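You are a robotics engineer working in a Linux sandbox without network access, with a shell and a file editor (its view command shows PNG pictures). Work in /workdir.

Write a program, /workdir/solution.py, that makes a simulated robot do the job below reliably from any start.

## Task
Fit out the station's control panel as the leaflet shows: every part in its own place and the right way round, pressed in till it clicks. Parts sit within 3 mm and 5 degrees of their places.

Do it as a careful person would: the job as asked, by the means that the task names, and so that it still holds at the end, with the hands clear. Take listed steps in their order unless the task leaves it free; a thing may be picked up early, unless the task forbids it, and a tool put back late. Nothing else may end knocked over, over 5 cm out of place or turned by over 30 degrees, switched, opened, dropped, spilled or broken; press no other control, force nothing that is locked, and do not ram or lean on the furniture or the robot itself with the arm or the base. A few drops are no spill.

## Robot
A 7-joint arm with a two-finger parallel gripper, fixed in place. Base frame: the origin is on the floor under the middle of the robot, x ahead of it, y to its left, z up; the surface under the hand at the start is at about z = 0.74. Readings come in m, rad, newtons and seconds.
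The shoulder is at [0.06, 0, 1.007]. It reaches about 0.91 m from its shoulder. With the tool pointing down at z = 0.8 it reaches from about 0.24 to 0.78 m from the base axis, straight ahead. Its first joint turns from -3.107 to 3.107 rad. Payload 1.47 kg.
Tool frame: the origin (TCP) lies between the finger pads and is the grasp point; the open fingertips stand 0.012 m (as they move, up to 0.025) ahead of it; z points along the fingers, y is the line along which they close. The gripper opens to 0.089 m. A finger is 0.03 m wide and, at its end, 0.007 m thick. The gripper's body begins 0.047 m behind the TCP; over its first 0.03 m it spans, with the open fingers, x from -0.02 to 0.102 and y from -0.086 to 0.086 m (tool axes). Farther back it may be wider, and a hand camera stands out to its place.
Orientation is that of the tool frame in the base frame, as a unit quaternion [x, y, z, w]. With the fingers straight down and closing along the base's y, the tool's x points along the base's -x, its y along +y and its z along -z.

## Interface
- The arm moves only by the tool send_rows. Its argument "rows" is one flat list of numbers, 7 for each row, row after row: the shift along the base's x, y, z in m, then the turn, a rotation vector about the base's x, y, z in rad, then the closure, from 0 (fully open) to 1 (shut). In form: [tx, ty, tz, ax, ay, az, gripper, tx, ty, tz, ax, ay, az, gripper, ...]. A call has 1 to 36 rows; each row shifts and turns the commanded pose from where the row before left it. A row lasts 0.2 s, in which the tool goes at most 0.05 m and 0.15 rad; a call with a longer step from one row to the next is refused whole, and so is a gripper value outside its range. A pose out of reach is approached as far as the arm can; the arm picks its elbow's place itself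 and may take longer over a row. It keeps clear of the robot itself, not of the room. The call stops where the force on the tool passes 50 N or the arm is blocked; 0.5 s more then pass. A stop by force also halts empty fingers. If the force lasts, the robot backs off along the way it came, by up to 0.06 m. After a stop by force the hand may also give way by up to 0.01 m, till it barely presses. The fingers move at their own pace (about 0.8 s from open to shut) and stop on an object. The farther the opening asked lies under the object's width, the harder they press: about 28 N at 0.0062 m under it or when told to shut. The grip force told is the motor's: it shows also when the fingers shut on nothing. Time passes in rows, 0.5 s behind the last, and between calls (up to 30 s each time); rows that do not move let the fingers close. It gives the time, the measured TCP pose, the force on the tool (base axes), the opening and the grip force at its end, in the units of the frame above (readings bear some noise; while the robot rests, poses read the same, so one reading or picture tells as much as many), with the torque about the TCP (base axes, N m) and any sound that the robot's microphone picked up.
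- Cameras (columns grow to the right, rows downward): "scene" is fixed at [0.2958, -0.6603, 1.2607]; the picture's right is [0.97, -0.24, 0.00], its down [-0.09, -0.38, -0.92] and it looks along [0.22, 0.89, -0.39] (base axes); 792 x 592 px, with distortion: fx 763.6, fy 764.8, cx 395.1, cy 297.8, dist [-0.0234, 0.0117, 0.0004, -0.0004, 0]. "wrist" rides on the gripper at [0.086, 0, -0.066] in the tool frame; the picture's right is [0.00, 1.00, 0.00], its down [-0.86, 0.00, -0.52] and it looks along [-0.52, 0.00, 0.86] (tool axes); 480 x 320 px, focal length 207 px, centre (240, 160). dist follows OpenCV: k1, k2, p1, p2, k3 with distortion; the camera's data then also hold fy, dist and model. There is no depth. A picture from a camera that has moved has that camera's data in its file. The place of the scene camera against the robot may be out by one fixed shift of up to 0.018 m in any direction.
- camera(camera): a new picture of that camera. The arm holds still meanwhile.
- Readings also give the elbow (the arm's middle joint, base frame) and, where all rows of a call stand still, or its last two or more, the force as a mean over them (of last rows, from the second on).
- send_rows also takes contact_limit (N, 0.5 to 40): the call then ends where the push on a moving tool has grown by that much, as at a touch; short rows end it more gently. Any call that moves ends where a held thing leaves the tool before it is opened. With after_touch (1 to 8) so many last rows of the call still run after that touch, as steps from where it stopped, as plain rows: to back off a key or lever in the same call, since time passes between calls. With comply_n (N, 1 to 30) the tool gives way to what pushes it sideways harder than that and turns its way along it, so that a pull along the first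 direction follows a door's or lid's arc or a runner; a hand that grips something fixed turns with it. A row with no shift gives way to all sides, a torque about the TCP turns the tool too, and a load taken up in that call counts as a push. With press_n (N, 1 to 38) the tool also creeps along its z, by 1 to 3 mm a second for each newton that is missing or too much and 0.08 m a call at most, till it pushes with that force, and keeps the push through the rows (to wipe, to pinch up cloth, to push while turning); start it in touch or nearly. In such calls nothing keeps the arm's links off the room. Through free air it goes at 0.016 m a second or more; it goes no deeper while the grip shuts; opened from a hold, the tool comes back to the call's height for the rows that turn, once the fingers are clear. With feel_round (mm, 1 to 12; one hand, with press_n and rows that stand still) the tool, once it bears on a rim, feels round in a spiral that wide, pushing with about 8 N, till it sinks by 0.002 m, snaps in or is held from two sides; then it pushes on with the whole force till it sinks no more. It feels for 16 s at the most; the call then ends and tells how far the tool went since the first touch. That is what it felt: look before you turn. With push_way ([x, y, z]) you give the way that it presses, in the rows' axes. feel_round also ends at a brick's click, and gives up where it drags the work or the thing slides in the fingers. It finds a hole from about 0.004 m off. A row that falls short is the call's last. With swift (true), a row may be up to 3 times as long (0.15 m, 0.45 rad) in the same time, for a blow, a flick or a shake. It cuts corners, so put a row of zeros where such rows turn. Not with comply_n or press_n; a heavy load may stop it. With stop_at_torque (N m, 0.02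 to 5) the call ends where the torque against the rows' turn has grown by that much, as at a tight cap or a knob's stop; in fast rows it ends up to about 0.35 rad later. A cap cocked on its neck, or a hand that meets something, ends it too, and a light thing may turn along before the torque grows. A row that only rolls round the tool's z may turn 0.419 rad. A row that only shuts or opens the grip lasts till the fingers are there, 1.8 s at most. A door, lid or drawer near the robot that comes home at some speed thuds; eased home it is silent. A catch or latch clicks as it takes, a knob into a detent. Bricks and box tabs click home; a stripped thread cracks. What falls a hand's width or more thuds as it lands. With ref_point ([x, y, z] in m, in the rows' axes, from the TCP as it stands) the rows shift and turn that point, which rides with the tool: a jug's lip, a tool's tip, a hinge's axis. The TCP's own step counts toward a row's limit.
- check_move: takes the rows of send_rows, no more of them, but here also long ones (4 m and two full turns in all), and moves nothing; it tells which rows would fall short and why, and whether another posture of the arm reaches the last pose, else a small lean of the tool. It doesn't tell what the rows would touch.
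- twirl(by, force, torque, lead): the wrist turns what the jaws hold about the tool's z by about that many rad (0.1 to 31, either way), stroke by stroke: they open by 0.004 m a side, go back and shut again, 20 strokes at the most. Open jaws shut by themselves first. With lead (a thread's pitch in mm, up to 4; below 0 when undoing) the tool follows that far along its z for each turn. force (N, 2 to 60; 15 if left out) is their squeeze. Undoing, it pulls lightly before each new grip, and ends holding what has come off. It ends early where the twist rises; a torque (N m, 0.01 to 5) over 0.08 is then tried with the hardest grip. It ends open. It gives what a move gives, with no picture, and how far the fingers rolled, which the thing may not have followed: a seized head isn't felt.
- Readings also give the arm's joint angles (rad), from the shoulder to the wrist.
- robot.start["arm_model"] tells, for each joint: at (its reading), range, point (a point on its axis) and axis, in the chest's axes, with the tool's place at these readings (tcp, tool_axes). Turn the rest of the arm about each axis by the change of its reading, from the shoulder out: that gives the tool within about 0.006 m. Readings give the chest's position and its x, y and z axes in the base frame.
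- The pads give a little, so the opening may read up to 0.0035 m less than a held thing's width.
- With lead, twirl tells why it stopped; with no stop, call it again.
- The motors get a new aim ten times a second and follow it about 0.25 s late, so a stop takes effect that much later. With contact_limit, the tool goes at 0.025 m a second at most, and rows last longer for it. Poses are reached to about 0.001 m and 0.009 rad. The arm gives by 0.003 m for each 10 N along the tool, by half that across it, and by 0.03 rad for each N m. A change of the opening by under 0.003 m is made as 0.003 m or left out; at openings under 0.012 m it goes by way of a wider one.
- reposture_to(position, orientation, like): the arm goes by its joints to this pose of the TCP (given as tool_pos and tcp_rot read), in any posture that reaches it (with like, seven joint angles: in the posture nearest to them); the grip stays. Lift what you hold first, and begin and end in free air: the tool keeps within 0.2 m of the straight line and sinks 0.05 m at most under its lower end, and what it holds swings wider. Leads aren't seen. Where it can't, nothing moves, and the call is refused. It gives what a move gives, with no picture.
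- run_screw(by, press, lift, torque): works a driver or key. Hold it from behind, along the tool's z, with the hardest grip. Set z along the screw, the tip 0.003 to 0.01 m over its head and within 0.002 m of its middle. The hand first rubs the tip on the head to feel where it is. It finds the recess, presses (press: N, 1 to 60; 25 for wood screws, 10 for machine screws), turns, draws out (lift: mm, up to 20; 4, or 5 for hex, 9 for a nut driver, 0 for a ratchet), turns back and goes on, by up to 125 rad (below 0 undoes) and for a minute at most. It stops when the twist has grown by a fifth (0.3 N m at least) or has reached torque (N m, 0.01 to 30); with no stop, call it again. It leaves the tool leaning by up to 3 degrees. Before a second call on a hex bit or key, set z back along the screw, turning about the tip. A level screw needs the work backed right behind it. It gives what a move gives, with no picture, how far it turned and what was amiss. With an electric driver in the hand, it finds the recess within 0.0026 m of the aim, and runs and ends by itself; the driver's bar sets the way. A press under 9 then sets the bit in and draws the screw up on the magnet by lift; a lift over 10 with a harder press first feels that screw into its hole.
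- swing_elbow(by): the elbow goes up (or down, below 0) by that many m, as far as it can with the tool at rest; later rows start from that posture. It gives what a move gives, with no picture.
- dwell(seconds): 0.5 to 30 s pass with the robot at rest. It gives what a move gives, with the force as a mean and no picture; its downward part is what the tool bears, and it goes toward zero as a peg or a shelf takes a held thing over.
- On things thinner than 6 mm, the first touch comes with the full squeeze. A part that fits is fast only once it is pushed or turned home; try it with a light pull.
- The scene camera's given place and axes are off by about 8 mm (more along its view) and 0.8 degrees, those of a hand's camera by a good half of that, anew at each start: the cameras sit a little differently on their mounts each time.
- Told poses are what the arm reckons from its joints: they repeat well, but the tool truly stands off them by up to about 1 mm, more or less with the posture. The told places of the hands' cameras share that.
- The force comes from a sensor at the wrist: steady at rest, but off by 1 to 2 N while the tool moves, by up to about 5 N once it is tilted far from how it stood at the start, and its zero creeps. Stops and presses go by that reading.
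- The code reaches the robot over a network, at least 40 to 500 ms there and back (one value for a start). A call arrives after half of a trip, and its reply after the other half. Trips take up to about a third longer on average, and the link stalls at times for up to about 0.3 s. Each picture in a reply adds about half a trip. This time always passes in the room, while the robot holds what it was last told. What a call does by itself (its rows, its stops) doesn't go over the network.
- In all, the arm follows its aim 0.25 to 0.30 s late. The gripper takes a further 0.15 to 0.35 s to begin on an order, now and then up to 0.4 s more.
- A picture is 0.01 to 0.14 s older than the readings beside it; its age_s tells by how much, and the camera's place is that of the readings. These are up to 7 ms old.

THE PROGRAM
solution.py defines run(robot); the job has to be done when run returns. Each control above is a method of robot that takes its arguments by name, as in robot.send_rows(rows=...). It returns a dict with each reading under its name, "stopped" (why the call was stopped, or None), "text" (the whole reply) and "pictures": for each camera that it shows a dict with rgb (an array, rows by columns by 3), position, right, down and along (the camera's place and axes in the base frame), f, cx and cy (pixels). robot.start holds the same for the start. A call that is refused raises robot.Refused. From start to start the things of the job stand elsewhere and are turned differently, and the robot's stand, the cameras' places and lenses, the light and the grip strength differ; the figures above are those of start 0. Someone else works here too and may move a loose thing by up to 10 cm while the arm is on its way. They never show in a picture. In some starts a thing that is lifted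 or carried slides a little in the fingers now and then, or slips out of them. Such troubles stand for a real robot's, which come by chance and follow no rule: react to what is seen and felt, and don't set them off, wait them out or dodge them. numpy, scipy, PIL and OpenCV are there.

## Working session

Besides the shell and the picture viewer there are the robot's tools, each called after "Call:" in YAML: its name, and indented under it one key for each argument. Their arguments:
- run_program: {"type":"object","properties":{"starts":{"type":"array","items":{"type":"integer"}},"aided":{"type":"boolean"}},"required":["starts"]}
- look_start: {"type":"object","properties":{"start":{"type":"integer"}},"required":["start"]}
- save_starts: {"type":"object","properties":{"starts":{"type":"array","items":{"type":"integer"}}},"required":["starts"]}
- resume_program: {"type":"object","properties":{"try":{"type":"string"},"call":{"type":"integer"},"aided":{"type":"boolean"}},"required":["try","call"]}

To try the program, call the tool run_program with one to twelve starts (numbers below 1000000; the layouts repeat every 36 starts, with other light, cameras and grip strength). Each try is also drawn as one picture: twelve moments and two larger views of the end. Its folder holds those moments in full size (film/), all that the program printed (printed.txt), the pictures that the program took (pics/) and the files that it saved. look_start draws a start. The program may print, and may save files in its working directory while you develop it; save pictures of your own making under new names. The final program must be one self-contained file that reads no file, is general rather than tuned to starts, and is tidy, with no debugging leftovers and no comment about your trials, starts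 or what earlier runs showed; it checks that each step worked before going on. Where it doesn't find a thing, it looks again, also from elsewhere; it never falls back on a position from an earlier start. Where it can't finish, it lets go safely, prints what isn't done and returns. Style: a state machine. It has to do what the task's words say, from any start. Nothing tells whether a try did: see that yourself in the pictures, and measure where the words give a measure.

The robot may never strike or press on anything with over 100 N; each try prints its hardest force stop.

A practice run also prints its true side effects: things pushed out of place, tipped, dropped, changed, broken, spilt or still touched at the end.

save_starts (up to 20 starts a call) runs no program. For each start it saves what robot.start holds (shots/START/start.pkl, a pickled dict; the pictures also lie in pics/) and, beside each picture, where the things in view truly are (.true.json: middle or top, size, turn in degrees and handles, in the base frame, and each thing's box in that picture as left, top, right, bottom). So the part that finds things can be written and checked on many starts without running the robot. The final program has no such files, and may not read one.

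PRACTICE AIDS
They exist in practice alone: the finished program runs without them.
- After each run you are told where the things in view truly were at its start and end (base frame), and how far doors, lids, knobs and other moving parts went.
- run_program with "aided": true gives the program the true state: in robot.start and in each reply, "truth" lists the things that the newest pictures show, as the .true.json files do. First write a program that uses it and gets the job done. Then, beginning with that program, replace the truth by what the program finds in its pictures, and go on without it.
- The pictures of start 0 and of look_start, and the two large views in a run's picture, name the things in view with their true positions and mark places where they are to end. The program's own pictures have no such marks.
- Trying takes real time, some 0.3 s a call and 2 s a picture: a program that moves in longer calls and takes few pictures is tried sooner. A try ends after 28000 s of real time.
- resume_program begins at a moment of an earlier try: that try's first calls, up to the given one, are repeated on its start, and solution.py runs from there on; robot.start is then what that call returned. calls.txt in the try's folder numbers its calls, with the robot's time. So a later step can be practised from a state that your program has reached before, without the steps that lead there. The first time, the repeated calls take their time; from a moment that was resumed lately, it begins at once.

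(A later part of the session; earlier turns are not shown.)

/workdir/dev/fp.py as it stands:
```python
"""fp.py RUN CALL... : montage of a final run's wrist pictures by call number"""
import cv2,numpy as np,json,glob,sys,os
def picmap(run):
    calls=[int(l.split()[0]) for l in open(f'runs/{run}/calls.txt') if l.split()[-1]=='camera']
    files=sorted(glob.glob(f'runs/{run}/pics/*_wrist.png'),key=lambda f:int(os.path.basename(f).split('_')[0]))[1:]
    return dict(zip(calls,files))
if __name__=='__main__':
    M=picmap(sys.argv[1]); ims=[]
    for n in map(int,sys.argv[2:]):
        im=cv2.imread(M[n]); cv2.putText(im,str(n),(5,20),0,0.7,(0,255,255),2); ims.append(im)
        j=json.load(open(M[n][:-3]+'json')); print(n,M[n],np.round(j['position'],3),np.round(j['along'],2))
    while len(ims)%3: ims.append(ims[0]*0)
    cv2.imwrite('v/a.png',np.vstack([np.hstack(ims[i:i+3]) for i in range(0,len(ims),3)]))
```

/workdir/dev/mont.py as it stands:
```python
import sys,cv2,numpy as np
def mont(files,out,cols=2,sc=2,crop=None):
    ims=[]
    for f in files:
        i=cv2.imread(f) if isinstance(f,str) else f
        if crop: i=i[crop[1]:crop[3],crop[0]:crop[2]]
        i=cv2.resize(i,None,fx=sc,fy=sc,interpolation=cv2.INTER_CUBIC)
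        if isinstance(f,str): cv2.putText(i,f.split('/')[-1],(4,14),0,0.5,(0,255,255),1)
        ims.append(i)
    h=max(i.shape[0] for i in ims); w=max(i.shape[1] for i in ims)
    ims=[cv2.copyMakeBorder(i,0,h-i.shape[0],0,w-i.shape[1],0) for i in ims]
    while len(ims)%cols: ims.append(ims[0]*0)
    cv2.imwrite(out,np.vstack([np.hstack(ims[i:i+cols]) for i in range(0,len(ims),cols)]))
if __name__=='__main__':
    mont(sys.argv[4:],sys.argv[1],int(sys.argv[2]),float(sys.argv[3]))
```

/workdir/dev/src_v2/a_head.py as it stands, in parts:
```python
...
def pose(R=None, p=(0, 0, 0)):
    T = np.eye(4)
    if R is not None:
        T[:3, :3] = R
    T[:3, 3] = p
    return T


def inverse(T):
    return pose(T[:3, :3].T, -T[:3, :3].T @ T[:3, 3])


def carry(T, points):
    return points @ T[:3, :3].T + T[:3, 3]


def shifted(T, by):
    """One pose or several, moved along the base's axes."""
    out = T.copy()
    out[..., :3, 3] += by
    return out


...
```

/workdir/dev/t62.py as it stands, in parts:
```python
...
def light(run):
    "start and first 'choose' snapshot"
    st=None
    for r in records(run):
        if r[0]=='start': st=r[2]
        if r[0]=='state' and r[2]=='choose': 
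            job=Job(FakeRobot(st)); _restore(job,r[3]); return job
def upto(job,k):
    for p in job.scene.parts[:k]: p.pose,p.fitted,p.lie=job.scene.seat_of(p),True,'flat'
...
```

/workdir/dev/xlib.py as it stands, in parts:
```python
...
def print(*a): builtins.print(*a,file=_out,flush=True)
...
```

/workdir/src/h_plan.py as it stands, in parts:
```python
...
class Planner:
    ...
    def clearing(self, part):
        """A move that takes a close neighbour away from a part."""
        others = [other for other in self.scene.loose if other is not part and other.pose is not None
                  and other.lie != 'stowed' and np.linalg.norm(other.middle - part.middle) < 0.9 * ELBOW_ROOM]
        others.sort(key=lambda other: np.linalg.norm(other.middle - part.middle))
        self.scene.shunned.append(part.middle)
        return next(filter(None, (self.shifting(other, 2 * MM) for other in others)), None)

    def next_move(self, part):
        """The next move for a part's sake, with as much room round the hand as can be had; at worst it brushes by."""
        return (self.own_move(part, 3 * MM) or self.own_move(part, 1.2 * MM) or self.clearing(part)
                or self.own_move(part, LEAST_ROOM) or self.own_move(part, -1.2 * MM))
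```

```bash
cd /workdir && cat > dev/t68.py <<'E'
from t62 import *
import dv
dv.note=lambda *a:None
for run,i in (('026_start96',15),('026_start101',16),('026_start102',16),('026_start92',16)):
    job=light(run); s=job.scene; P=job.planner; upto(job,i); part=s.parts[i]
    print(run,part.name,'panel frame',carry(inverse(s.panel),part.middle),[ (o.name,round(np.linalg.norm(o.middle-part.middle),3)) for o in s.loose if o is not part],'leaf',carry(inverse(s.leaflet),part.middle))
    m=P.next_move(part); print('  next',m.part.name,m.grasp.hold, 'clearing',(lambda m:m and m.part.name)(P.clearing(part)))
    rng=np.random.default_rng(0); T0=part.pose.copy(); L0=s.leaflet.copy(); fails=0
    for k in range(10):
        part.pose=shifted(T0,np.r_[rng.normal(0,0.001,2),0]); s.leaflet=shifted(L0,np.r_[rng.normal(0,0.002,2),0]); s.shunned=[]
        fails+=P.next_move(part) is None
    print('  fails',fails)
E
python dev/t68.py
```

```text
026_start96 purple fuse carrier panel frame [0.0006 0.124  0.0076] [('yellow fuse carrier', np.float64(0.29)), ('white fuse carrier', np.float64(0.085))] leaf [-0.0327 -0.0411 -0.0221]
  next white fuse carrier 0.8453559924999298 clearing white fuse carrier
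  fails 0
026_start101 yellow fuse carrier panel frame [ 0.1737 -0.0234  0.0072] [('white fuse carrier', np.float64(0.103))] leaf [ 0.1476 -0.234  -0.1327]
  next yellow fuse carrier 0.30507648589941316 clearing None
  fails 0
026_start102 yellow fuse carrier panel frame [0.0914 0.128  0.007 ] [('white fuse carrier', np.float64(0.274))] leaf [ 0.1149 -0.0472 -0.0249]
  next yellow fuse carrier 0.7098544298396249 clearing None
  fails 0
026_start92 yellow fuse carrier panel frame [-0.0328  0.1274  0.0071] [('white fuse carrier', np.float64(0.384))] leaf [-0.0351 -0.0869 -0.0477]
  next yellow fuse carrier 0.5561686115234689 clearing None
  fails 0
```

```bash
cd /workdir && python dev/build.py final && cp solution.py dev/final_v3.py && awk 'length>120' solution.py
```

```text
(no output)
```

Call:
run_program:
  starts: [145,115,116,117,118,119,120,121,122,123,124,125]

```text
start 145: the program ran to its end; ended at 1819 s after 770 calls; force stops 0; side effects: none; picture: runs/033_start145/film.png
truly, at the start (base frame, m): power module middle [0.195, 0.407, 0.761], turned 118.0 degrees; processor module middle [0.264, 0.6, 0.761], turned 152.0 degrees; input module middle [0.189, 0.547, 0.754], turned 31.0 degrees; output module middle [0.228, 0.79, 0.754], turned 86.0 degrees; analogue module middle [0.116, 0.472, 0.754], turned 52.0 degrees; end module middle [0.15, 0.672, 0.752], turned -23.0 degrees; orange terminal block middle [0.282, 0.3, 0.748], turned 156.0 degrees; green terminal block middle [0.804, 0.274, 0.748], turned -164.0 degrees; red terminal block middle [0.631, 0.29, 0.748], turned -156.0 degrees; blue terminal block middle [0.601, 0.2, 0.748], turned -151.0 degrees; memory card middle [0.385, 0.244, 0.76], turned -45.0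 degrees; plug-in relay middle [0.579, 0.129, 0.751], turned -89.0 degrees; plug-in relay middle [0.533, 0.175, 0.751], turned 150.0 degrees; plug-in relay middle [0.559, 0.245, 0.751], turned -50.0 degrees; plug-in relay middle [0.694, 0.11, 0.751], turned -131.0 degrees; purple fuse carrier middle [0.79, 0.354, 0.747], turned 123.0 degrees
truly, at the end (base frame, m): power module middle [0.399, 0.516, 0.797], turned -46.0 degrees; processor module middle [0.43, 0.485, 0.799], turned -45.0 degrees; input module middle [0.456, 0.459, 0.797], turned -45.0 degrees; output module middle [0.477, 0.438, 0.796], turned -45.0 degrees; analogue module middle [0.499, 0.416, 0.796], turned -45.0 degrees; end module middle [0.518, 0.396, 0.784], turned -45.0 degrees; orange terminal block middle [0.403, 0.52, 0.834], turned -45.0 degrees; green terminal block middle [0.46, 0.463, 0.834], turned -45.0 degrees; red terminal block middle [0.481, 0.441, 0.834], turned -46.0 degrees; blue terminal block middle [0.502, 0.42, 0.834], turned -45.0 degrees; memory card middle [0.434, 0.489, 0.837], turned -45.0 degrees; plug-in relay middle [0.391, 0.385, 0.792], turned -45.0 degrees; plug-in relay middle [0.302, 0.474, 0.792], turned -45.0 degrees; plug-in relay middle [0.361, 0.415, 0.792], turned -45.0 degrees; plug-in relay middle [0.332, 0.445, 0.792], turned -45.0 degrees; purple fuse carrier middle [0.428, 0.348, 0.781], turned -45.0 degrees
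The panel is fitted out.

start 115: the program ran to its end; ended at 1364 s after 622 calls; force stops 0; side effects: none; picture: runs/033_start115/film.png
truly, at the start (base frame, m): power module middle [0.188, 0.68, 0.761], turned -101.0 degrees; processor module middle [0.197, 0.409, 0.761], turned 122.0 degrees; input module middle [0.299, 0.723, 0.754], turned 20.0 degrees; output module middle [0.298, 0.515, 0.754], turned -42.0 degrees; analogue module middle [0.272, 0.337, 0.754], turned 176.0 degrees; end module middle [0.226, 0.494, 0.752], turned 55.0 degrees; orange terminal block middle [0.378, 0.263, 0.748], turned -56.0 degrees; green terminal block middle [0.473, 0.123, 0.748], turned -57.0 degrees; red terminal block middle [0.608, 0.008, 0.748], turned 65.0 degrees; blue terminal block middle [0.701, 0.179, 0.748], turned -9.0 degrees; memory card middle [0.421, 0.209, 0.76], turned -45.0 degrees; plug-in relay middle [0.727, 0.282, 0.751], turned -51.0 degrees; plug-in relay middle [0.577, 0.135, 0.751], turned -89.0 degrees; plug-in relay middle [0.356, 0.186, 0.751], turned 118.0 degrees; plug-in relay middle [0.684, 0.045, 0.751], turned 15.0 degrees; purple fuse carrier middle [0.748, 0.014, 0.747], turned -16.0 degrees
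truly, at the end (base frame, m): power module middle [0.434, 0.481, 0.797], turned -45.0 degrees; processor module middle [0.465, 0.45, 0.799], turned -45.0 degrees; input module middle [0.492, 0.423, 0.796], turned -45.0 degrees; output module middle [0.513, 0.402, 0.796], turned -45.0 degrees; analogue module middle [0.534, 0.381, 0.796], turned -45.0 degrees; end module middle [0.554, 0.361, 0.784], turned -44.0 degrees; orange terminal block middle [0.438, 0.484, 0.834], turned -45.0 degrees; green terminal block middle [0.495, 0.427, 0.834], turned -45.0 degrees; red terminal block middle [0.516, 0.406, 0.834], turned -45.0 degrees; blue terminal block middle [0.537, 0.385, 0.834], turned -45.0 degrees; memory card middle [0.469, 0.453, 0.837], turned -45.0 degrees; plug-in relay middle [0.426, 0.35, 0.792], turned -45.0 degrees; plug-in relay middle [0.397, 0.38, 0.792], turned -45.0 degrees; plug-in relay middle [0.337, 0.439, 0.792], turned -45.0 degrees; plug-in relay middle [0.367, 0.409, 0.792], turned -45.0 degrees; purple fuse carrier middle [0.463, 0.313, 0.781], turned -45.0 degrees
The panel is fitted out.

start 116: the program ran to its end; ended at 1588 s after 662 calls; force stops 0; side effects: none; picture: runs/033_start116/film.png
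truly, at the start (base frame, m): power module middle [0.166, 0.604, 0.761], turned -81.0 degrees; processor module middle [0.387, 0.734, 0.761], turned -146.0 degrees; input module middle [0.252, 0.659, 0.754], turned 138.0 degrees; output module middle [0.363, 0.319, 0.754], turned -94.0 degrees; analogue module middle [0.245, 0.546, 0.754], turned 40.0 degrees; end module middle [0.194, 0.472, 0.752], turned 1.0 degrees; orange terminal block middle [0.488, 0.229, 0.748], turned 52.0 degrees; green terminal block middle [0.79, 0.312, 0.748], turned 79.0 degrees; red terminal block middle [0.582, 0.206, 0.748], turned 124.0 degrees; blue terminal block middle [0.541, 0.141, 0.748], turned 140.0 degrees; memory card middle [0.421, 0.279, 0.76], turned -45.0 degrees; plug-in relay middle [0.318, 0.404, 0.751], turned 123.0 degrees; plug-in relay middle [0.658, 0.273, 0.751], turned 50.0 degrees; plug-in relay middle [0.656, 0.358, 0.751], turned -80.0 degrees; plug-in relay middle [0.588, 0.316, 0.751], turned 136.0 degrees; purple fuse carrier middle [0.716, 0.222, 0.747], turned 42.0 degrees
truly, at the end (base frame, m): power module middle [0.434, 0.551, 0.796], turned -45.0 degrees; processor module middle [0.465, 0.52, 0.799], turned -45.0 degrees; input module middle [0.492, 0.494, 0.796], turned -45.0 degrees; output module middle [0.513, 0.473, 0.796], turned -45.0 degrees; analogue module middle [0.534, 0.452, 0.796], turned -45.0 degrees; end module middle [0.554, 0.432, 0.784], turned -45.0 degrees; orange terminal block middle [0.438, 0.555, 0.834], turned -45.0 degrees; green terminal block middle [0.495, 0.498, 0.834], turned -45.0 degrees; red terminal block middle [0.516, 0.476, 0.834], turned -45.0 degrees; blue terminal block middle [0.538, 0.455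, 0.834], turned -45.0 degrees; memory card middle [0.469, 0.524, 0.837], turned -45.0 degrees; plug-in relay middle [0.337, 0.51, 0.792], turned -45.0 degrees; plug-in relay middle [0.397, 0.45, 0.792], turned -45.0 degrees; plug-in relay middle [0.367, 0.48, 0.792], turned -45.0 degrees; plug-in relay middle [0.426, 0.421, 0.792], turned -45.0 degrees; purple fuse carrier middle [0.463, 0.384, 0.781], turned -45.0 degrees
The panel is fitted out.

start 117: the program ran to its end; ended at 1526 s after 777 calls; force stops 0; side effects: none; picture: runs/033_start117/film.png
truly, at the start (base frame, m): power module middle [0.142, 0.711, 0.761], turned -82.0 degrees; processor module middle [0.288, 0.37, 0.761], turned 111.0 degrees; input module middle [0.127, 0.598, 0.754], turned 39.0 degrees; output module middle [0.29, 0.57, 0.754], turned 146.0 degrees; analogue module middle [0.013, 0.568, 0.754], turned -55.0 degrees; end module middle [0.263, 0.738, 0.752], turned 108.0 degrees; orange terminal block middle [0.385, 0.191, 0.748], turned 65.0 degrees; green terminal block middle [0.715, 0.244, 0.748], turned 80.0 degrees; red terminal block middle [0.537, 0.194, 0.748], turned -127.0 degrees; blue terminal block middle [0.755, 0.048, 0.748], turned -2.0 degrees; memory card middle [0.385, 0.244, 0.76], turned -45.0 degrees; plug-in relay middle [0.532, 0.281, 0.751], turned -31.0 degrees; plug-in relay middle [0.743, 0.185, 0.751], turned -45.0 degrees; plug-in relay middle [0.693, 0.152, 0.751], turned 128.0 degrees; plug-in relay middle [0.537, 0.079, 0.751], turned 99.0 degrees; purple fuse carrier middle [0.636, 0.088, 0.747], turned 16.0 degrees
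truly, at the end (base frame, m): power module middle [0.399, 0.516, 0.796], turned -45.0 degrees; processor module middle [0.43, 0.485, 0.799], turned -45.0 degrees; input module middle [0.456, 0.459, 0.797], turned -45.0 degrees; output module middle [0.477, 0.438, 0.797], turned -45.0 degrees; analogue module middle [0.498, 0.416, 0.797], turned -45.0 degrees; end module middle [0.518, 0.397, 0.784], turned -45.0 degrees; orange terminal block middle [0.402, 0.52, 0.834], turned -45.0 degrees; green terminal block middle [0.46, 0.462, 0.834], turned -45.0 degrees; red terminal block middle [0.481, 0.441, 0.834], turned -45.0 degrees; blue terminal block middle [0.502, 0.42, 0.834], turned -45.0 degrees; memory card middle [0.434, 0.489, 0.837], turned -45.0 degrees; plug-in relay middle [0.302, 0.474, 0.792], turned -45.0 degrees; plug-in relay middle [0.361, 0.415, 0.792], turned -45.0 degrees; plug-in relay middle [0.332, 0.445, 0.792], turned -45.0 degrees; plug-in relay middle [0.391, 0.385, 0.792], turned -45.0 degrees; purple fuse carrier middle [0.428, 0.348, 0.781], turned 135.0 degrees
The panel is fitted out.

start 118: the program ran to its end; ended at 1603 s after 791 calls; force stops 0; side effects: none; picture: runs/033_start118/film.png
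truly, at the start (base frame, m): power module middle [0.328, -0.143, 0.761], turned -5.0 degrees; processor module middle [0.447, 0.153, 0.761], turned -119.0 degrees; input module middle [0.675, 0.134, 0.754], turned 88.0 degrees; output module middle [0.467, 0.258, 0.754], turned -63.0 degrees; analogue module middle [0.462, 0.033, 0.754], turned 10.0 degrees; end module middle [0.342, 0.084, 0.752], turned 21.0 degrees; orange terminal block middle [0.364, -0.02, 0.748], turned -136.0 degrees; green terminal block middle [0.338, -0.537, 0.748], turned 145.0 degrees; red terminal block middle [0.357, -0.658, 0.748], turned 158.0 degrees; blue terminal block middle [0.309, -0.415, 0.748], turned -5.0 degrees; memory card middle [0.345, -0.25, 0.76], turned -90.0 degrees; plug-in relay middle [0.462, -0.445, 0.751], turned -52.0 degrees; plug-in relay middle [0.355, -0.315, 0.751], turned 7.0 degrees; plug-in relay middle [0.498, -0.378, 0.751], turned -108.0 degrees; plug-in relay middle [0.615, -0.378, 0.751], turned 80.0 degrees; purple fuse carrier middle [0.294, -0.279, 0.747], turned 84.0 degrees
truly, at the end (base frame, m): power module middle [0.547, -0.067, 0.796], turned -90.0 degrees; processor module middle [0.547, -0.111, 0.799], turned -90.0 degrees; input module middle [0.547, -0.148, 0.797], turned -90.0 degrees; output module middle [0.547, -0.178, 0.796], turned -90.0 degrees; analogue module middle [0.547, -0.208, 0.797], turned -90.0 degrees; end module middle [0.547, -0.236, 0.783], turned -90.0 degrees; orange terminal block middle [0.552, -0.067, 0.834], turned -90.0 degrees; green terminal block middle [0.552, -0.148, 0.834], turned -90.0 degrees; red terminal block middle [0.552, -0.178, 0.834], turned -90.0 degrees; blue terminal block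 middle [0.552, -0.208, 0.834], turned -90.0 degrees; memory card middle [0.553, -0.111, 0.837], turned -90.0 degrees; plug-in relay middle [0.449, -0.028, 0.792], turned -90.0 degrees; plug-in relay middle [0.449, -0.112, 0.792], turned -90.0 degrees; plug-in relay middle [0.449, -0.154, 0.792], turned -90.0 degrees; plug-in relay middle [0.449, -0.07, 0.792], turned -90.0 degrees; purple fuse carrier middle [0.449, -0.206, 0.781], turned -90.0 degrees
The panel is fitted out.

start 119: the program ran to its end; ended at 1444 s after 640 calls; force stops 0; side effects: none; picture: runs/033_start119/film.png
truly, at the start (base frame, m): power module middle [0.272, 0.529, 0.761], turned -65.0 degrees; processor module middle [0.178, 0.631, 0.761], turned -100.0 degrees; input module middle [0.187, 0.452, 0.754], turned 104.0 degrees; output module middle [0.256, 0.29, 0.754], turned -175.0 degrees; analogue module middle [0.333, 0.233, 0.754], turned -91.0 degrees; end module middle [0.114, 0.396, 0.752], turned -93.0 degrees; orange terminal block middle [0.633, 0.076, 0.748], turned -159.0 degrees; green terminal block middle [0.699, 0.213, 0.748], turned -95.0 degrees; red terminal block middle [0.726, 0.084, 0.748], turned -76.0 degrees; blue terminal block middle [0.853, -0.013, 0.748], turned 41.0 degrees; memory card middle [0.456, 0.102, 0.76], turned -45.0 degrees; plug-in relay middle [0.432, 0.175, 0.751], turned 160.0 degrees; plug-in relay middle [0.593, 0.032, 0.751], turned -148.0 degrees; plug-in relay middle [0.468, 0.005, 0.751], turned -168.0 degrees; plug-in relay middle [0.512, 0.058, 0.751], turned 48.0 degrees; purple fuse carrier middle [0.844, 0.124, 0.747], turned -76.0 degrees
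truly, at the end (base frame, m): power module middle [0.47, 0.375, 0.796], turned -45.0 degrees; processor module middle [0.501, 0.344, 0.799], turned -45.0 degrees; input module middle [0.527, 0.317, 0.796], turned -45.0 degrees; output module middle [0.548, 0.296, 0.797], turned -45.0 degrees; analogue module middle [0.569, 0.275, 0.796], turned -45.0 degrees; end module middle [0.589, 0.255, 0.784], turned -45.0 degrees; orange terminal block middle [0.473, 0.378, 0.834], turned -45.0 degrees; green terminal block middle [0.53, 0.321, 0.834], turned -45.0 degrees; red terminal block middle [0.551, 0.3, 0.834], turned -45.0 degrees; blue terminal block middle [0.573, 0.278, 0.834], turned -45.0 degrees; memory card middle [0.504, 0.347, 0.837], turned -45.0 degrees; plug-in relay middle [0.373, 0.333, 0.792], turned -45.0 degrees; plug-in relay middle [0.402, 0.303, 0.792], turned -45.0 degrees; plug-in relay middle [0.432, 0.273, 0.792], turned -45.0 degrees; plug-in relay middle [0.462, 0.244, 0.792], turned -45.0 degrees; purple fuse carrier middle [0.499, 0.207, 0.781], turned -45.0 degrees
The panel is fitted out.

start 120: the program ran to its end; ended at 1729 s after 821 calls; force stops 0; side effects: none; picture: runs/033_start120/film.png
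truly, at the start (base frame, m): power module middle [0.219, 0.696, 0.761], turned -120.0 degrees; processor module middle [0.297, 0.773, 0.761], turned -152.0 degrees; input module middle [0.351, 0.661, 0.754], turned -129.0 degrees; output module middle [0.144, 0.476, 0.754], turned -75.0 degrees; analogue module middle [0.245, 0.571, 0.754], turned -57.0 degrees; end module middle [0.04, 0.557, 0.752], turned 36.0 degrees; orange terminal block middle [0.485, 0.209, 0.748], turned 9.0 degrees; green terminal block middle [0.817, 0.273, 0.748], turned 164.0 degrees; red terminal block middle [0.318, 0.319, 0.748], turned 179.0 degrees; blue terminal block middle [0.62, 0.108, 0.748], turned 72.0 degrees; memory card middle [0.385, 0.244, 0.76], turned -45.0 degrees; plug-in relay middle [0.261, 0.362, 0.751], turned -14.0 degrees; plug-in relay middle [0.666, 0.382, 0.751], turned 20.0 degrees; plug-in relay middle [0.534, 0.281, 0.751], turned 8.0 degrees; plug-in relay middle [0.514, 0.111, 0.751], turned -31.0 degrees; purple fuse carrier middle [0.616, 0.313, 0.747], turned -145.0 degrees
truly, at the end (base frame, m): power module middle [0.399, 0.516, 0.796], turned -45.0 degrees; processor module middle [0.43, 0.485, 0.799], turned -45.0 degrees; input module middle [0.456, 0.459, 0.796], turned -45.0 degrees; output module middle [0.478, 0.437, 0.797], turned -45.0 degrees; analogue module middle [0.499, 0.416, 0.797], turned -46.0 degrees; end module middle [0.518, 0.396, 0.784], turned -45.0 degrees; orange terminal block middle [0.402, 0.52, 0.834], turned -45.0 degrees; green terminal block middle [0.46, 0.462, 0.834], turned -45.0 degrees; red terminal block middle [0.482, 0.441, 0.834], turned -45.0 degrees; blue terminal block middle [0.502, 0.42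, 0.834], turned -46.0 degrees; memory card middle [0.434, 0.489, 0.837], turned -45.0 degrees; plug-in relay middle [0.332, 0.445, 0.792], turned -45.0 degrees; plug-in relay middle [0.391, 0.385, 0.792], turned -45.0 degrees; plug-in relay middle [0.302, 0.474, 0.792], turned -45.0 degrees; plug-in relay middle [0.361, 0.415, 0.792], turned -45.0 degrees; purple fuse carrier middle [0.428, 0.348, 0.781], turned -45.0 degrees
The panel is fitted out.

start 121: the program ran to its end; ended at 1667 s after 793 calls; force stops 0; side effects: none; picture: runs/033_start121/film.png
truly, at the start (base frame, m): power module middle [0.406, 0.571, 0.761], turned 148.0 degrees; processor module middle [0.202, 0.321, 0.761], turned -50.0 degrees; input module middle [0.073, 0.483, 0.754], turned -23.0 degrees; output module middle [0.163, 0.431, 0.754], turned 69.0 degrees; analogue module middle [0.532, 0.45, 0.754], turned -47.0 degrees; end module middle [0.117, 0.612, 0.752], turned -41.0 degrees; orange terminal block middle [0.619, 0.347, 0.748], turned -146.0 degrees; green terminal block middle [0.375, 0.216, 0.748], turned -158.0 degrees; red terminal block middle [0.573, 0.128, 0.748], turned -143.0 degrees; blue terminal block middle [0.626, -0.088, 0.748], turned -161.0 degrees; memory card middle [0.421, 0.138, 0.76], turned -45.0 degrees; plug-in relay middle [0.31, 0.251, 0.751], turned -64.0 degrees; plug-in relay middle [0.712, 0.059, 0.751], turned -35.0 degrees; plug-in relay middle [0.554, 0.046, 0.751], turned 75.0 degrees; plug-in relay middle [0.749, -0.007, 0.751], turned 63.0 degrees; purple fuse carrier middle [0.626, 0.151, 0.747], turned 157.0 degrees
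truly, at the end (base frame, m): power module middle [0.434, 0.41, 0.797], turned -45.0 degrees; processor module middle [0.465, 0.379, 0.799], turned -45.0 degrees; input module middle [0.492, 0.353, 0.796], turned -45.0 degrees; output module middle [0.513, 0.332, 0.796], turned -45.0 degrees; analogue module middle [0.534, 0.31, 0.797], turned -45.0 degrees; end module middle [0.554, 0.291, 0.783], turned -45.0 degrees; orange terminal block middle [0.438, 0.414, 0.834], turned -45.0 degrees; green terminal block middle [0.495, 0.356, 0.834], turned -45.0 degrees; red terminal block middle [0.516, 0.335, 0.834], turned -45.0 degrees; blue terminal block middle [0.538, 0.314, 0.834], turned -45.0 degrees; memory card middle [0.469, 0.383, 0.837], turned -45.0 degrees; plug-in relay middle [0.337, 0.368, 0.792], turned -45.0 degrees; plug-in relay middle [0.397, 0.309, 0.792], turned -45.0 degrees; plug-in relay middle [0.426, 0.279, 0.792], turned -45.0 degrees; plug-in relay middle [0.367, 0.339, 0.792], turned -45.0 degrees; purple fuse carrier middle [0.463, 0.242, 0.781], turned -45.0 degrees
The panel is fitted out.

start 122: the program ran to its end; ended at 1453 s after 664 calls; force stops 0; side effects: none; picture: runs/033_start122/film.png
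truly, at the start (base frame, m): power module middle [0.217, 0.584, 0.761], turned -83.0 degrees; processor module middle [0.167, 0.449, 0.761], turned -135.0 degrees; input module middle [0.323, 0.665, 0.754], turned 164.0 degrees; output module middle [0.412, 0.58, 0.754], turned 122.0 degrees; analogue module middle [0.333, 0.26, 0.754], turned 165.0 degrees; end module middle [0.275, 0.434, 0.752], turned 135.0 degrees; orange terminal block middle [0.687, 0.388, 0.748], turned 132.0 degrees; green terminal block middle [0.588, 0.158, 0.748], turned 2.0 degrees; red terminal block middle [0.664, 0.125, 0.748], turned 88.0 degrees; blue terminal block middle [0.768, 0.16, 0.748], turned 85.0 degrees; memory card middle [0.456, 0.173, 0.76], turned -45.0 degrees; plug-in relay middle [0.694, -0.101, 0.751], turned -155.0 degrees; plug-in relay middle [0.806, 0.078, 0.751], turned -142.0 degrees; plug-in relay middle [0.637, 0.246, 0.751], turned -130.0 degrees; plug-in relay middle [0.499, 0.142, 0.751], turned -118.0 degrees; purple fuse carrier middle [0.674, 0.026, 0.747], turned -130.0 degrees
truly, at the end (base frame, m): power module middle [0.469, 0.445, 0.797], turned -45.0 degrees; processor module middle [0.501, 0.415, 0.799], turned -45.0 degrees; input module middle [0.527, 0.388, 0.796], turned -45.0 degrees; output module middle [0.548, 0.367, 0.797], turned -45.0 degrees; analogue module middle [0.569, 0.346, 0.796], turned -45.0 degrees; end module middle [0.589, 0.326, 0.783], turned -45.0 degrees; orange terminal block middle [0.473, 0.449, 0.834], turned -45.0 degrees; green terminal block middle [0.53, 0.392, 0.834], turned -45.0 degrees; red terminal block middle [0.552, 0.371, 0.834], turned -45.0 degrees; blue terminal block middle [0.573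, 0.349, 0.834], turned -45.0 degrees; memory card middle [0.504, 0.419, 0.837], turned -45.0 degrees; plug-in relay middle [0.402, 0.374, 0.792], turned -45.0 degrees; plug-in relay middle [0.432, 0.344, 0.792], turned -45.0 degrees; plug-in relay middle [0.373, 0.404, 0.792], turned -45.0 degrees; plug-in relay middle [0.462, 0.315, 0.792], turned -45.0 degrees; purple fuse carrier middle [0.498, 0.278, 0.781], turned -45.0 degrees
The panel is fitted out.

start 123: the program ran to its end; ended at 1323 s after 638 calls; force stops 0; side effects: none; picture: runs/033_start123/film.png
truly, at the start (base frame, m): power module middle [0.224, 0.67, 0.761], turned 6.0 degrees; processor module middle [0.367, 0.635, 0.761], turned 69.0 degrees; input module middle [0.165, 0.347, 0.754], turned -26.0 degrees; output module middle [0.174, 0.463, 0.754], turned -98.0 degrees; analogue module middle [0.269, 0.265, 0.754], turned 131.0 degrees; end module middle [0.107, 0.538, 0.752], turned -41.0 degrees; orange terminal block middle [0.799, 0.169, 0.748], turned -76.0 degrees; green terminal block middle [0.448, 0.119, 0.748], turned -128.0 degrees; red terminal block middle [0.546, 0.217, 0.748], turned 139.0 degrees; blue terminal block middle [0.677, -0.085, 0.748], turned 150.0 degrees; memory card middle [0.385, 0.173, 0.76], turned -45.0 degrees; plug-in relay middle [0.647, 0.219, 0.751], turned 96.0 degrees; plug-in relay middle [0.726, 0.242, 0.751], turned 129.0 degrees; plug-in relay middle [0.34, 0.212, 0.751], turned 123.0 degrees; plug-in relay middle [0.624, 0.003, 0.751], turned 170.0 degrees; purple fuse carrier middle [0.759, 0.06, 0.747], turned 95.0 degrees
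truly, at the end (base frame, m): power module middle [0.399, 0.445, 0.796], turned -45.0 degrees; processor module middle [0.43, 0.414, 0.799], turned -45.0 degrees; input module middle [0.456, 0.388, 0.796], turned -45.0 degrees; output module middle [0.477, 0.367, 0.797], turned -45.0 degrees; analogue module middle [0.498, 0.346, 0.796], turned -45.0 degrees; end module middle [0.518, 0.326, 0.783], turned -45.0 degrees; orange terminal block middle [0.402, 0.449, 0.834], turned -45.0 degrees; green terminal block middle [0.46, 0.392, 0.834], turned -45.0 degrees; red terminal block middle [0.481, 0.371, 0.834], turned -45.0 degrees; blue terminal block middle [0.502, 0.349, 0.834], turned -45.0 degrees; memory card middle [0.434, 0.418, 0.837], turned -45.0 degrees; plug-in relay middle [0.391, 0.314, 0.792], turned -45.0 degrees; plug-in relay middle [0.332, 0.374, 0.792], turned -45.0 degrees; plug-in relay middle [0.302, 0.404, 0.792], turned -45.0 degrees; plug-in relay middle [0.361, 0.344, 0.792], turned -45.0 degrees; purple fuse carrier middle [0.428, 0.278, 0.781], turned -45.0 degrees
The panel is fitted out.

start 124: the program ran to its end; ended at 1359 s after 697 calls; force stops 0; side effects: none; picture: runs/033_start124/film.png
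truly, at the start (base frame, m): power module middle [0.715, 0.15, 0.761], turned 140.0 degrees; processor module middle [0.459, 0.342, 0.761], turned -40.0 degrees; input module middle [0.359, 0.116, 0.754], turned -179.0 degrees; output module middle [0.342, 0.268, 0.754], turned 1.0 degrees; analogue module middle [0.615, 0.193, 0.754], turned 44.0 degrees; end module middle [0.315, 0.185, 0.752], turned 117.0 degrees; orange terminal block middle [0.655, -0.214, 0.748], turned 74.0 degrees; green terminal block middle [0.533, -0.318, 0.748], turned 33.0 degrees; red terminal block middle [0.534, -0.244, 0.748], turned 122.0 degrees; blue terminal block middle [0.387, -0.285, 0.748], turned -126.0 degrees; memory card middle [0.345, -0.15, 0.76], turned -90.0 degrees; plug-in relay middle [0.345, 0.016, 0.751], turned 65.0 degrees; plug-in relay middle [0.529, -0.431, 0.751], turned 17.0 degrees; plug-in relay middle [0.342, -0.08, 0.751], turned -151.0 degrees; plug-in relay middle [0.385, -0.36, 0.751], turned -180.0 degrees; purple fuse carrier middle [0.626, -0.292, 0.747], turned -175.0 degrees
truly, at the end (base frame, m): power module middle [0.547, 0.033, 0.796], turned -90.0 degrees; processor module middle [0.547, -0.011, 0.799], turned -90.0 degrees; input module middle [0.547, -0.048, 0.797], turned -90.0 degrees; output module middle [0.547, -0.078, 0.796], turned -90.0 degrees; analogue module middle [0.547, -0.108, 0.797], turned -90.0 degrees; end module middle [0.547, -0.136, 0.784], turned -90.0 degrees; orange terminal block middle [0.552, 0.033, 0.834], turned -90.0 degrees; green terminal block middle [0.552, -0.048, 0.834], turned -90.0 degrees; red terminal block middle [0.552, -0.078, 0.834], turned -90.0 degrees; blue terminal block middle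 [0.552, -0.108, 0.834], turned -90.0 degrees; memory card middle [0.553, -0.011, 0.837], turned -90.0 degrees; plug-in relay middle [0.449, 0.072, 0.792], turned -90.0 degrees; plug-in relay middle [0.449, -0.012, 0.792], turned -90.0 degrees; plug-in relay middle [0.449, -0.054, 0.792], turned -90.0 degrees; plug-in relay middle [0.449, 0.03, 0.792], turned -90.0 degrees; purple fuse carrier middle [0.449, -0.106, 0.781], turned -90.0 degrees
The panel is fitted out.

start 125: the program ran to its end; ended at 1690 s after 787 calls; force stops 0; side effects: none; picture: runs/033_start125/film.png
truly, at the start (base frame, m): power module middle [0.664, 0.332, 0.761], turned 47.0 degrees; processor module middle [0.339, 0.301, 0.761], turned 67.0 degrees; input module middle [0.448, 0.249, 0.754], turned -68.0 degrees; output module middle [0.462, 0.451, 0.754], turned -99.0 degrees; analogue module middle [0.304, 0.148, 0.754], turned 75.0 degrees; end module middle [0.575, 0.251, 0.752], turned -7.0 degrees; orange terminal block middle [0.311, -0.268, 0.748], turned -25.0 degrees; green terminal block middle [0.278, -0.397, 0.748], turned 1.0 degrees; red terminal block middle [0.37, -0.249, 0.748], turned -37.0 degrees; blue terminal block middle [0.252, -0.225, 0.748], turned 132.0 degrees; memory card middle [0.295, -0.1, 0.76], turned -90.0 degrees; plug-in relay middle [0.293, -0.152, 0.751], turned 105.0 degrees; plug-in relay middle [0.581, -0.385, 0.751], turned -11.0 degrees; plug-in relay middle [0.373, -0.366, 0.751], turned 155.0 degrees; plug-in relay middle [0.546, -0.316, 0.751], turned 14.0 degrees; purple fuse carrier middle [0.49, -0.235, 0.747], turned -15.0 degrees
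truly, at the end (base frame, m): power module middle [0.497, 0.083, 0.797], turned -90.0 degrees; processor module middle [0.497, 0.039, 0.799], turned -90.0 degrees; input module middle [0.497, 0.002, 0.797], turned -90.0 degrees; output module middle [0.497, -0.028, 0.796], turned -90.0 degrees; analogue module middle [0.497, -0.058, 0.796], turned -90.0 degrees; end module middle [0.497, -0.086, 0.784], turned -90.0 degrees; orange terminal block middle [0.502, 0.083, 0.834], turned -90.0 degrees; green terminal block middle [0.502, 0.002, 0.834], turned -90.0 degrees; red terminal block middle [0.502, -0.028, 0.834], turned -90.0 degrees; blue terminal block middle [0.502, -0.058, 0.834], turned -90.0 degrees; memory card middle [0.502, 0.039, 0.837], turned -90.0 degrees; plug-in relay middle [0.399, -0.004, 0.792], turned -90.0 degrees; plug-in relay middle [0.399, 0.122, 0.792], turned -90.0 degrees; plug-in relay middle [0.399, 0.038, 0.792], turned -90.0 degrees; plug-in relay middle [0.399, 0.08, 0.792], turned -90.0 degrees; purple fuse carrier middle [0.399, -0.056, 0.781], turned -90.0 degrees
The panel is fitted out.
```

```bash
cd /workdir && grep -n "def fuse_shape" -A10 src/b_shapes.py; grep -n "def relay_shape" -A12 src/b_shapes.py; grep -n "def card_shape" -A8 src/b_shapes.py; sed -n '/^def judge/,$p' src/d_find.py; tail -150 runs/033_start117/calls.txt | awk '{printf "%s:%s  ",$1,substr($4,1,4)} END{print ""}'
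```

```text
139:def fuse_shape(colour):
140-    return Shape(box(15, 30, (7, 25), colour, 0.25) + box(11, 26, (0, 7), 'black'), 1.2)
141-
142-
143-def card_shape():
144-    return Shape(box(24, 3, (0, 32), 'yellow'), 1.2)
145-
146-
147-def holder_shape(with_card):
148-    out = box(54, 20, (0, CARD_FLOOR), 'black') + walls(0, 0, (31, 10), (25, 3.6), (CARD_FLOOR, 12), 'black')
149-    return Shape(out + (box(24, 3, (CARD_FLOOR, CARD_FLOOR + 32), 'yellow') if with_card else []))
131:def relay_shape():
132-    out = box(22, 28, (11, 43.3), 'orange', 0.4) + box(22, 28, (7, 11), 'black', 0.2)
133-    out += box(10, (-12, -5), (43.3, 44), 'blue')
134-    for x, y in RELAY_PINS:
135-        out += box(about(x, 2), about(y, 2), (0, 7), 'steel')
136-    return Shape(out, 1.2)
137-
138-
139-def fuse_shape(colour):
140-    return Shape(box(15, 30, (7, 25), colour, 0.25) + box(11, 26, (0, 7), 'black'), 1.2)
141-
142-
143-def card_shape():
143:def card_shape():
144-    return Shape(box(24, 3, (0, 32), 'yellow'), 1.2)
145-
146-
147-def holder_shape(with_card):
148-    out = box(54, 20, (0, CARD_FLOOR), 'black') + walls(0, 0, (31, 10), (25, 3.6), (CARD_FLOOR, 12), 'black')
149-    return Shape(out + (box(24, 3, (CARD_FLOOR, CARD_FLOOR + 32), 'yellow') if with_card else []))
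150-
151-
def judge(views, shape, T):
    """The mean evidence over what is seen of a shape, and the evidence for each view."""
    total, seen = weigh(views, shape, T, n=44)
    return float(total[0] / seen[0]), float(total[0] / max(len(views), 1))


Fit = namedtuple('Fit', 'pose match share')
CLEAR_SHARE = 0.72


def fit_part(views, shape, T, blockers, slack):
    T, share = fit_edges(views, shape, T, slack, (4, 2.5, 1.5), blockers)
    return Fit(T, judge(views, shape, T)[0], share)


def settle(views, shape, T, blockers, slack=ON_BENCH):
    """Fit a thing each of the four ways round that fill the same box; in doubt, the given way wins."""
    fits = [fit_part(views, shape, spun(shape, T, T[:3, :3] @ half_turn), blockers, slack) for half_turn in HALF_TURNS]
    note('   ways', [round(f.share, 2) for f in fits]) if len(views) == 1 and max(f.share for f in fits[1:]) > fits[0].share else None
    return max(fits, key=lambda fit: fit.share + 0.1 * fit.match + 0.05 * (fit is fits[0])
               + 0.04 * (fit.pose[2, :3] @ T[2, :3] > 0))


def convincing(match, share):
    return (match > 1.0 and share > 0.4 and match + 2 * share > 2.3) or (match > 0.3 and share > CLEAR_SHARE)


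def looks_dark(views, shape, T):
    """Whether the top of a resting thing is dark.  Its shaded sides can't tell grey from black."""
    points = carry(T, shape.middle) + level_grid(0.012, 5)
    points[:, 2] = carry(T, shape.corners)[..., 2].max()
    return np.median([sample(view.image, view.project(points[None])[0]) for view in views]) < 80


def confirms(fit, T):
    """Whether a fit bears out an expected pose; that takes less than finding a thing anew."""
    distance, angle = gap_between(fit.pose, T)
    return distance < 0.004 and angle < 0.15 and fit.match > -0.7 and fit.share > 0.55


def recognise(views, shape, T, blockers):
    """Settle a thing; where the fit is doubtful, also try it slid about, and spun or rolled by quarter turns."""
    fits, level_axes = [settle(views, shape, T, blockers)], T[:3, :3].T[upper_side(T) == 0]
    for quarters in [UP * k for k in (0, 2, 1, 3)] + list(level_axes):
        if fits[-1].share > CLEAR_SHARE:
            break
        S = spun(shape, T, quarters * np.pi / 2)
        S = shifted(S, UP * (BENCH_Z - carry(S, shape.corners)[..., 2].min()))
        fits.append(settle(views, shape, climb(views, shape, S, 0.009, 0.15, rounds=4), blockers))
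    return max(fits, key=lambda fit: fit.share + 0.15 * min(fit.match - fits[0].match, 0.5) + 0.08 * (fit is fits[0]))


def tumble(views, shape, middle, blockers):
    """Fit a thing that may lie at any height and tilt, with its middle near a point."""
    cube, turns = np.indices((3, 3, 3)).reshape(3, -1).T - 1.0, np.vstack([np.zeros(3), np.eye(3), -np.eye(3)])

    def improved(T, rotvecs, reach):
        return best_of(views, shape, [spun(shape, T, r) for r in rotvecs], cube * reach, n=24, by_pixels=True)[0]

    poses, fits = [pose(R, middle - R @ shape.middle) for R in ATTITUDES], []
    for T in best_of(views, shape, poses, cube * 0.15 * shape.size.max(), keep=6, n=13, by_pixels=True):
        T = improved(T, HALF_TURNS @ T[:3, :3].T, 0.004)
        for scale in 1, 1, 1, 0.6, 0.4, 0.25:
            T = improved(T, turns * 0.17 * scale, 0.003 * scale)
        fits.append(fit_part(views, shape, T, blockers, ANYHOW))
    return settle(views, shape, max(fits, key=lambda fit: fit.share + 0.15 * fit.match).pose, blockers, ANYHOW)


def print_uppermost(views, shape, T):
    """A card's pose, turned end for end if the views show its print at the bottom end."""
    band = np.array([[(x, 0, z) for x in np.arange(-8, 8.1, 0.5)] for z in np.arange(4, 11, 0.5)]) * MM
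    inks = np.zeros(2)
    for view, k in itertools.product(views, range(2)):
        points = carry(T, shape.middle + band * (1, -1)[k])
        if abs(unit(points[0, 0] - view.camera[:3, 3]) @ T[:3, 1]) > 0.4:
            shade = sample(view.image, view.project(points)[0])[..., 0]
            inks[k] += np.percentile(shade, 75) - np.percentile(shade, 10)
    note('ink', inks)
    return spun(shape, T, T[:3, 1] * np.pi) if inks[1] > 1.3 * inks[0] else T


IN_HAND = (0.0003, 0.0002, 0.002, 0.005, 0.04, 0.005)


def find_slide(view, shape, held):
    """A held thing's new pose in the tool frame if the picture shows that it has slid, else None.

    The farther from the expected pose a fit starts, the more clearly it has to win.
    """
    T, closing = view.tool @ held, view.tool[:3, 1]
    level = unit(np.cross(closing, UP))
    axes = np.array([level, closing, np.cross(level, closing)]).T

    def fit(S):
        S, share = fit_edges([view], shape, S, IN_HAND, (4, 2.5, 1.5, 1.5), on_bench=False, axes=axes)
        return Fit(S, judge([view], shape, S)[0], share)

    def near(S, reach, angle, count, keep, n):
        poses = [spun(shape, S, closing * a) for a in np.linspace(-angle, angle, count)]
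        return best_of([view], shape, poses, level_grid(reach, count) @ axes[:, [0, 2, 1]].T, keep, n, by_pixels=True)

    fits = [(fit(shifted(T, -UP * by)), bonus) for by, bonus in ((0, 0.28), (0.004, 0.18), (0.008, 0.18))]
    if max(found.share for found, _ in fits) < 0.65:
        starts = [shifted(T, -UP * by) for by in np.arange(0.012, 0.55 * shape.size.max(), 0.004)]
        starts += [near(S, 0.003, 0.08, 5, 1, 30)[0] for S in near(T, 0.032, 1.1, 17, 6, 24)]
        fits += [(fit(S), 0) for S in starts]
    (S, _, share), _ = max(fits, key=lambda f: f[0].share + 0.1 * f[0].match + f[1])
    points = Outline(view, shape, S).points
    note('grip?', [round(f[0].share, 2) for f in fits]) if share < 0.48 else None
    if share < 0.48 or not len(points):
        return None
    moved = np.linalg.norm(view.project(carry(S, points))[0] - view.project(carry(T, points))[0], axis=1).mean()
    note('grip', moved, 1000 * (carry(S, shape.middle) - carry(T, shape.middle)) @ axes, np.degrees(turn_of(S[:3, :3] @ T[:3, :3].T) @ closing), [round(f[0].share, 2) for f in fits], 'SLID' * bool(moved > 2.2))
    return inverse(view.tool) @ S if moved > 2.2 else None
628:send  629:send  630:send  631:send  632:came  633:send  634:came  635:send  636:send  637:send  638:send  639:came  640:send  641:send  642:send  643:send  644:send  645:came  646:send  647:send  648:send  649:send  650:came  651:send  652:send  653:send  654:send  655:swin  656:send  657:came  658:send  659:send  660:send  661:swin  662:send  663:send  664:send  665:send  666:came  667:send  668:came  669:send  670:came  671:send  672:came  673:send  674:send  675:send  676:send  677:came  678:send  679:came  680:send  681:send  682:send  683:send  684:send  685:send  686:send  687:came  688:swin  689:swin  690:swin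  691:swin  692:swin  693:send  694:came  695:send  696:send  697:send  698:send  699:came  700:send  701:send  702:send  703:send  704:send  705:came  706:send  707:send  708:send  709:send  710:came  711:send  712:send  713:send  714:send  715:send  716:came  717:send  718:send  719:send  720:swin  721:send  722:came  723:send  724:came  725:send  726:send  727:send  728:send  729:send  730:send  731:send  732:came  733:send  734:came  735:send  736:send  737:send  738:send  739:came  740:send  741:send  742:send  743:send  744:send  745:came  746:send  747:send  748:send  749:send  750:came  751:send  752:send  753:send  754:send  755:swin  756:swin  757:swin  758:swin  759:swin  760:send  761:came  762:send  763:send  764:send  765:send  766:came  767:send  768:came  769:send  770:send  771:send  772:send  773:send  774:send  775:send  776:came  777:send  
```

View /workdir/runs/033_start117/film.png

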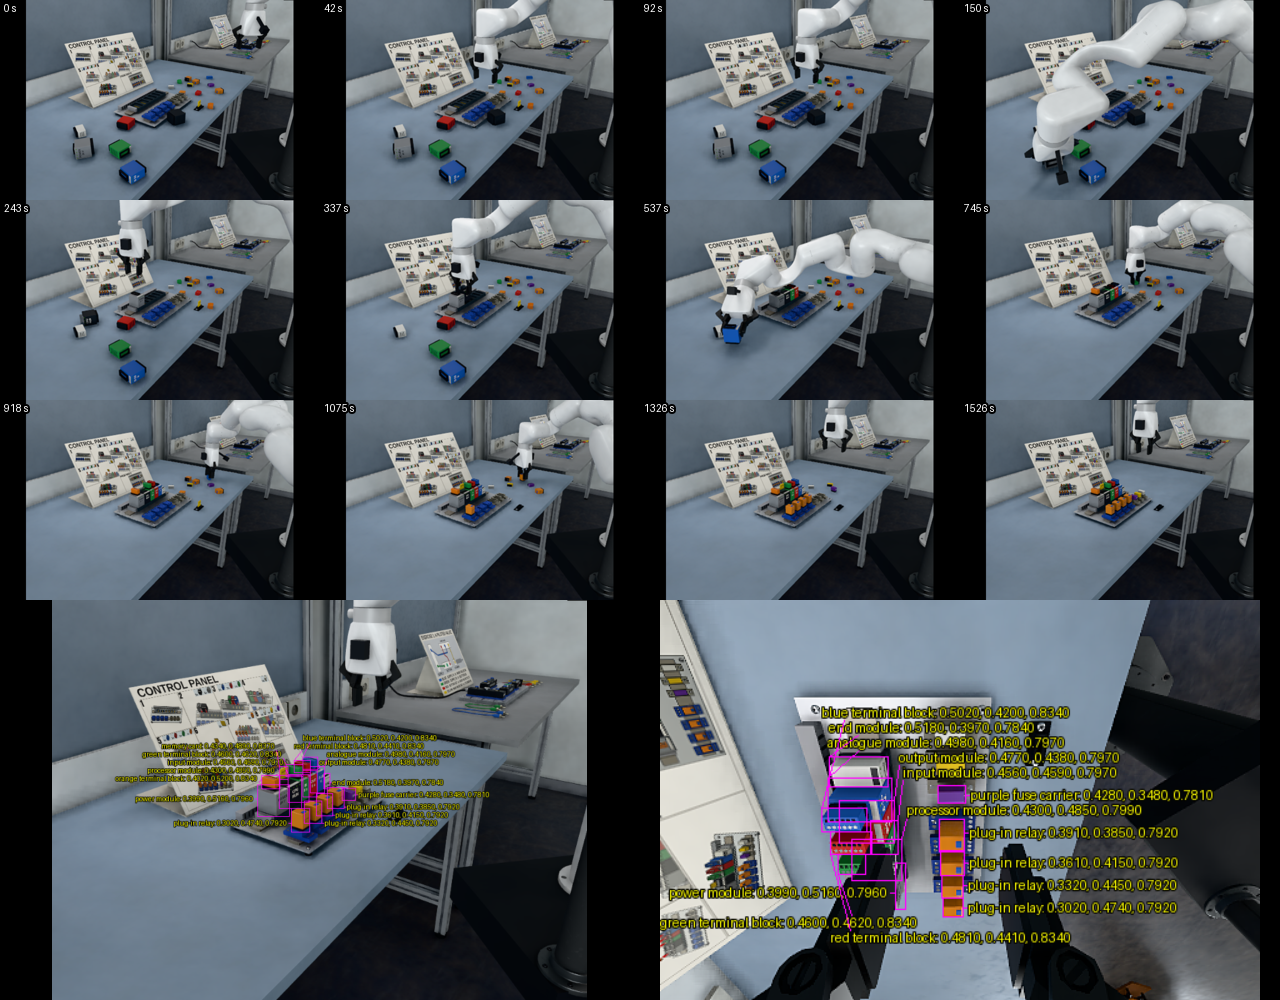

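```bash
cd /workdir && rm -f v/a.png; python dev/fp.py 033_start117 645 650 657 666 672 677 679 687 694 699 705 710 716 722 724 >/dev/null
```

```text
(no output)
```

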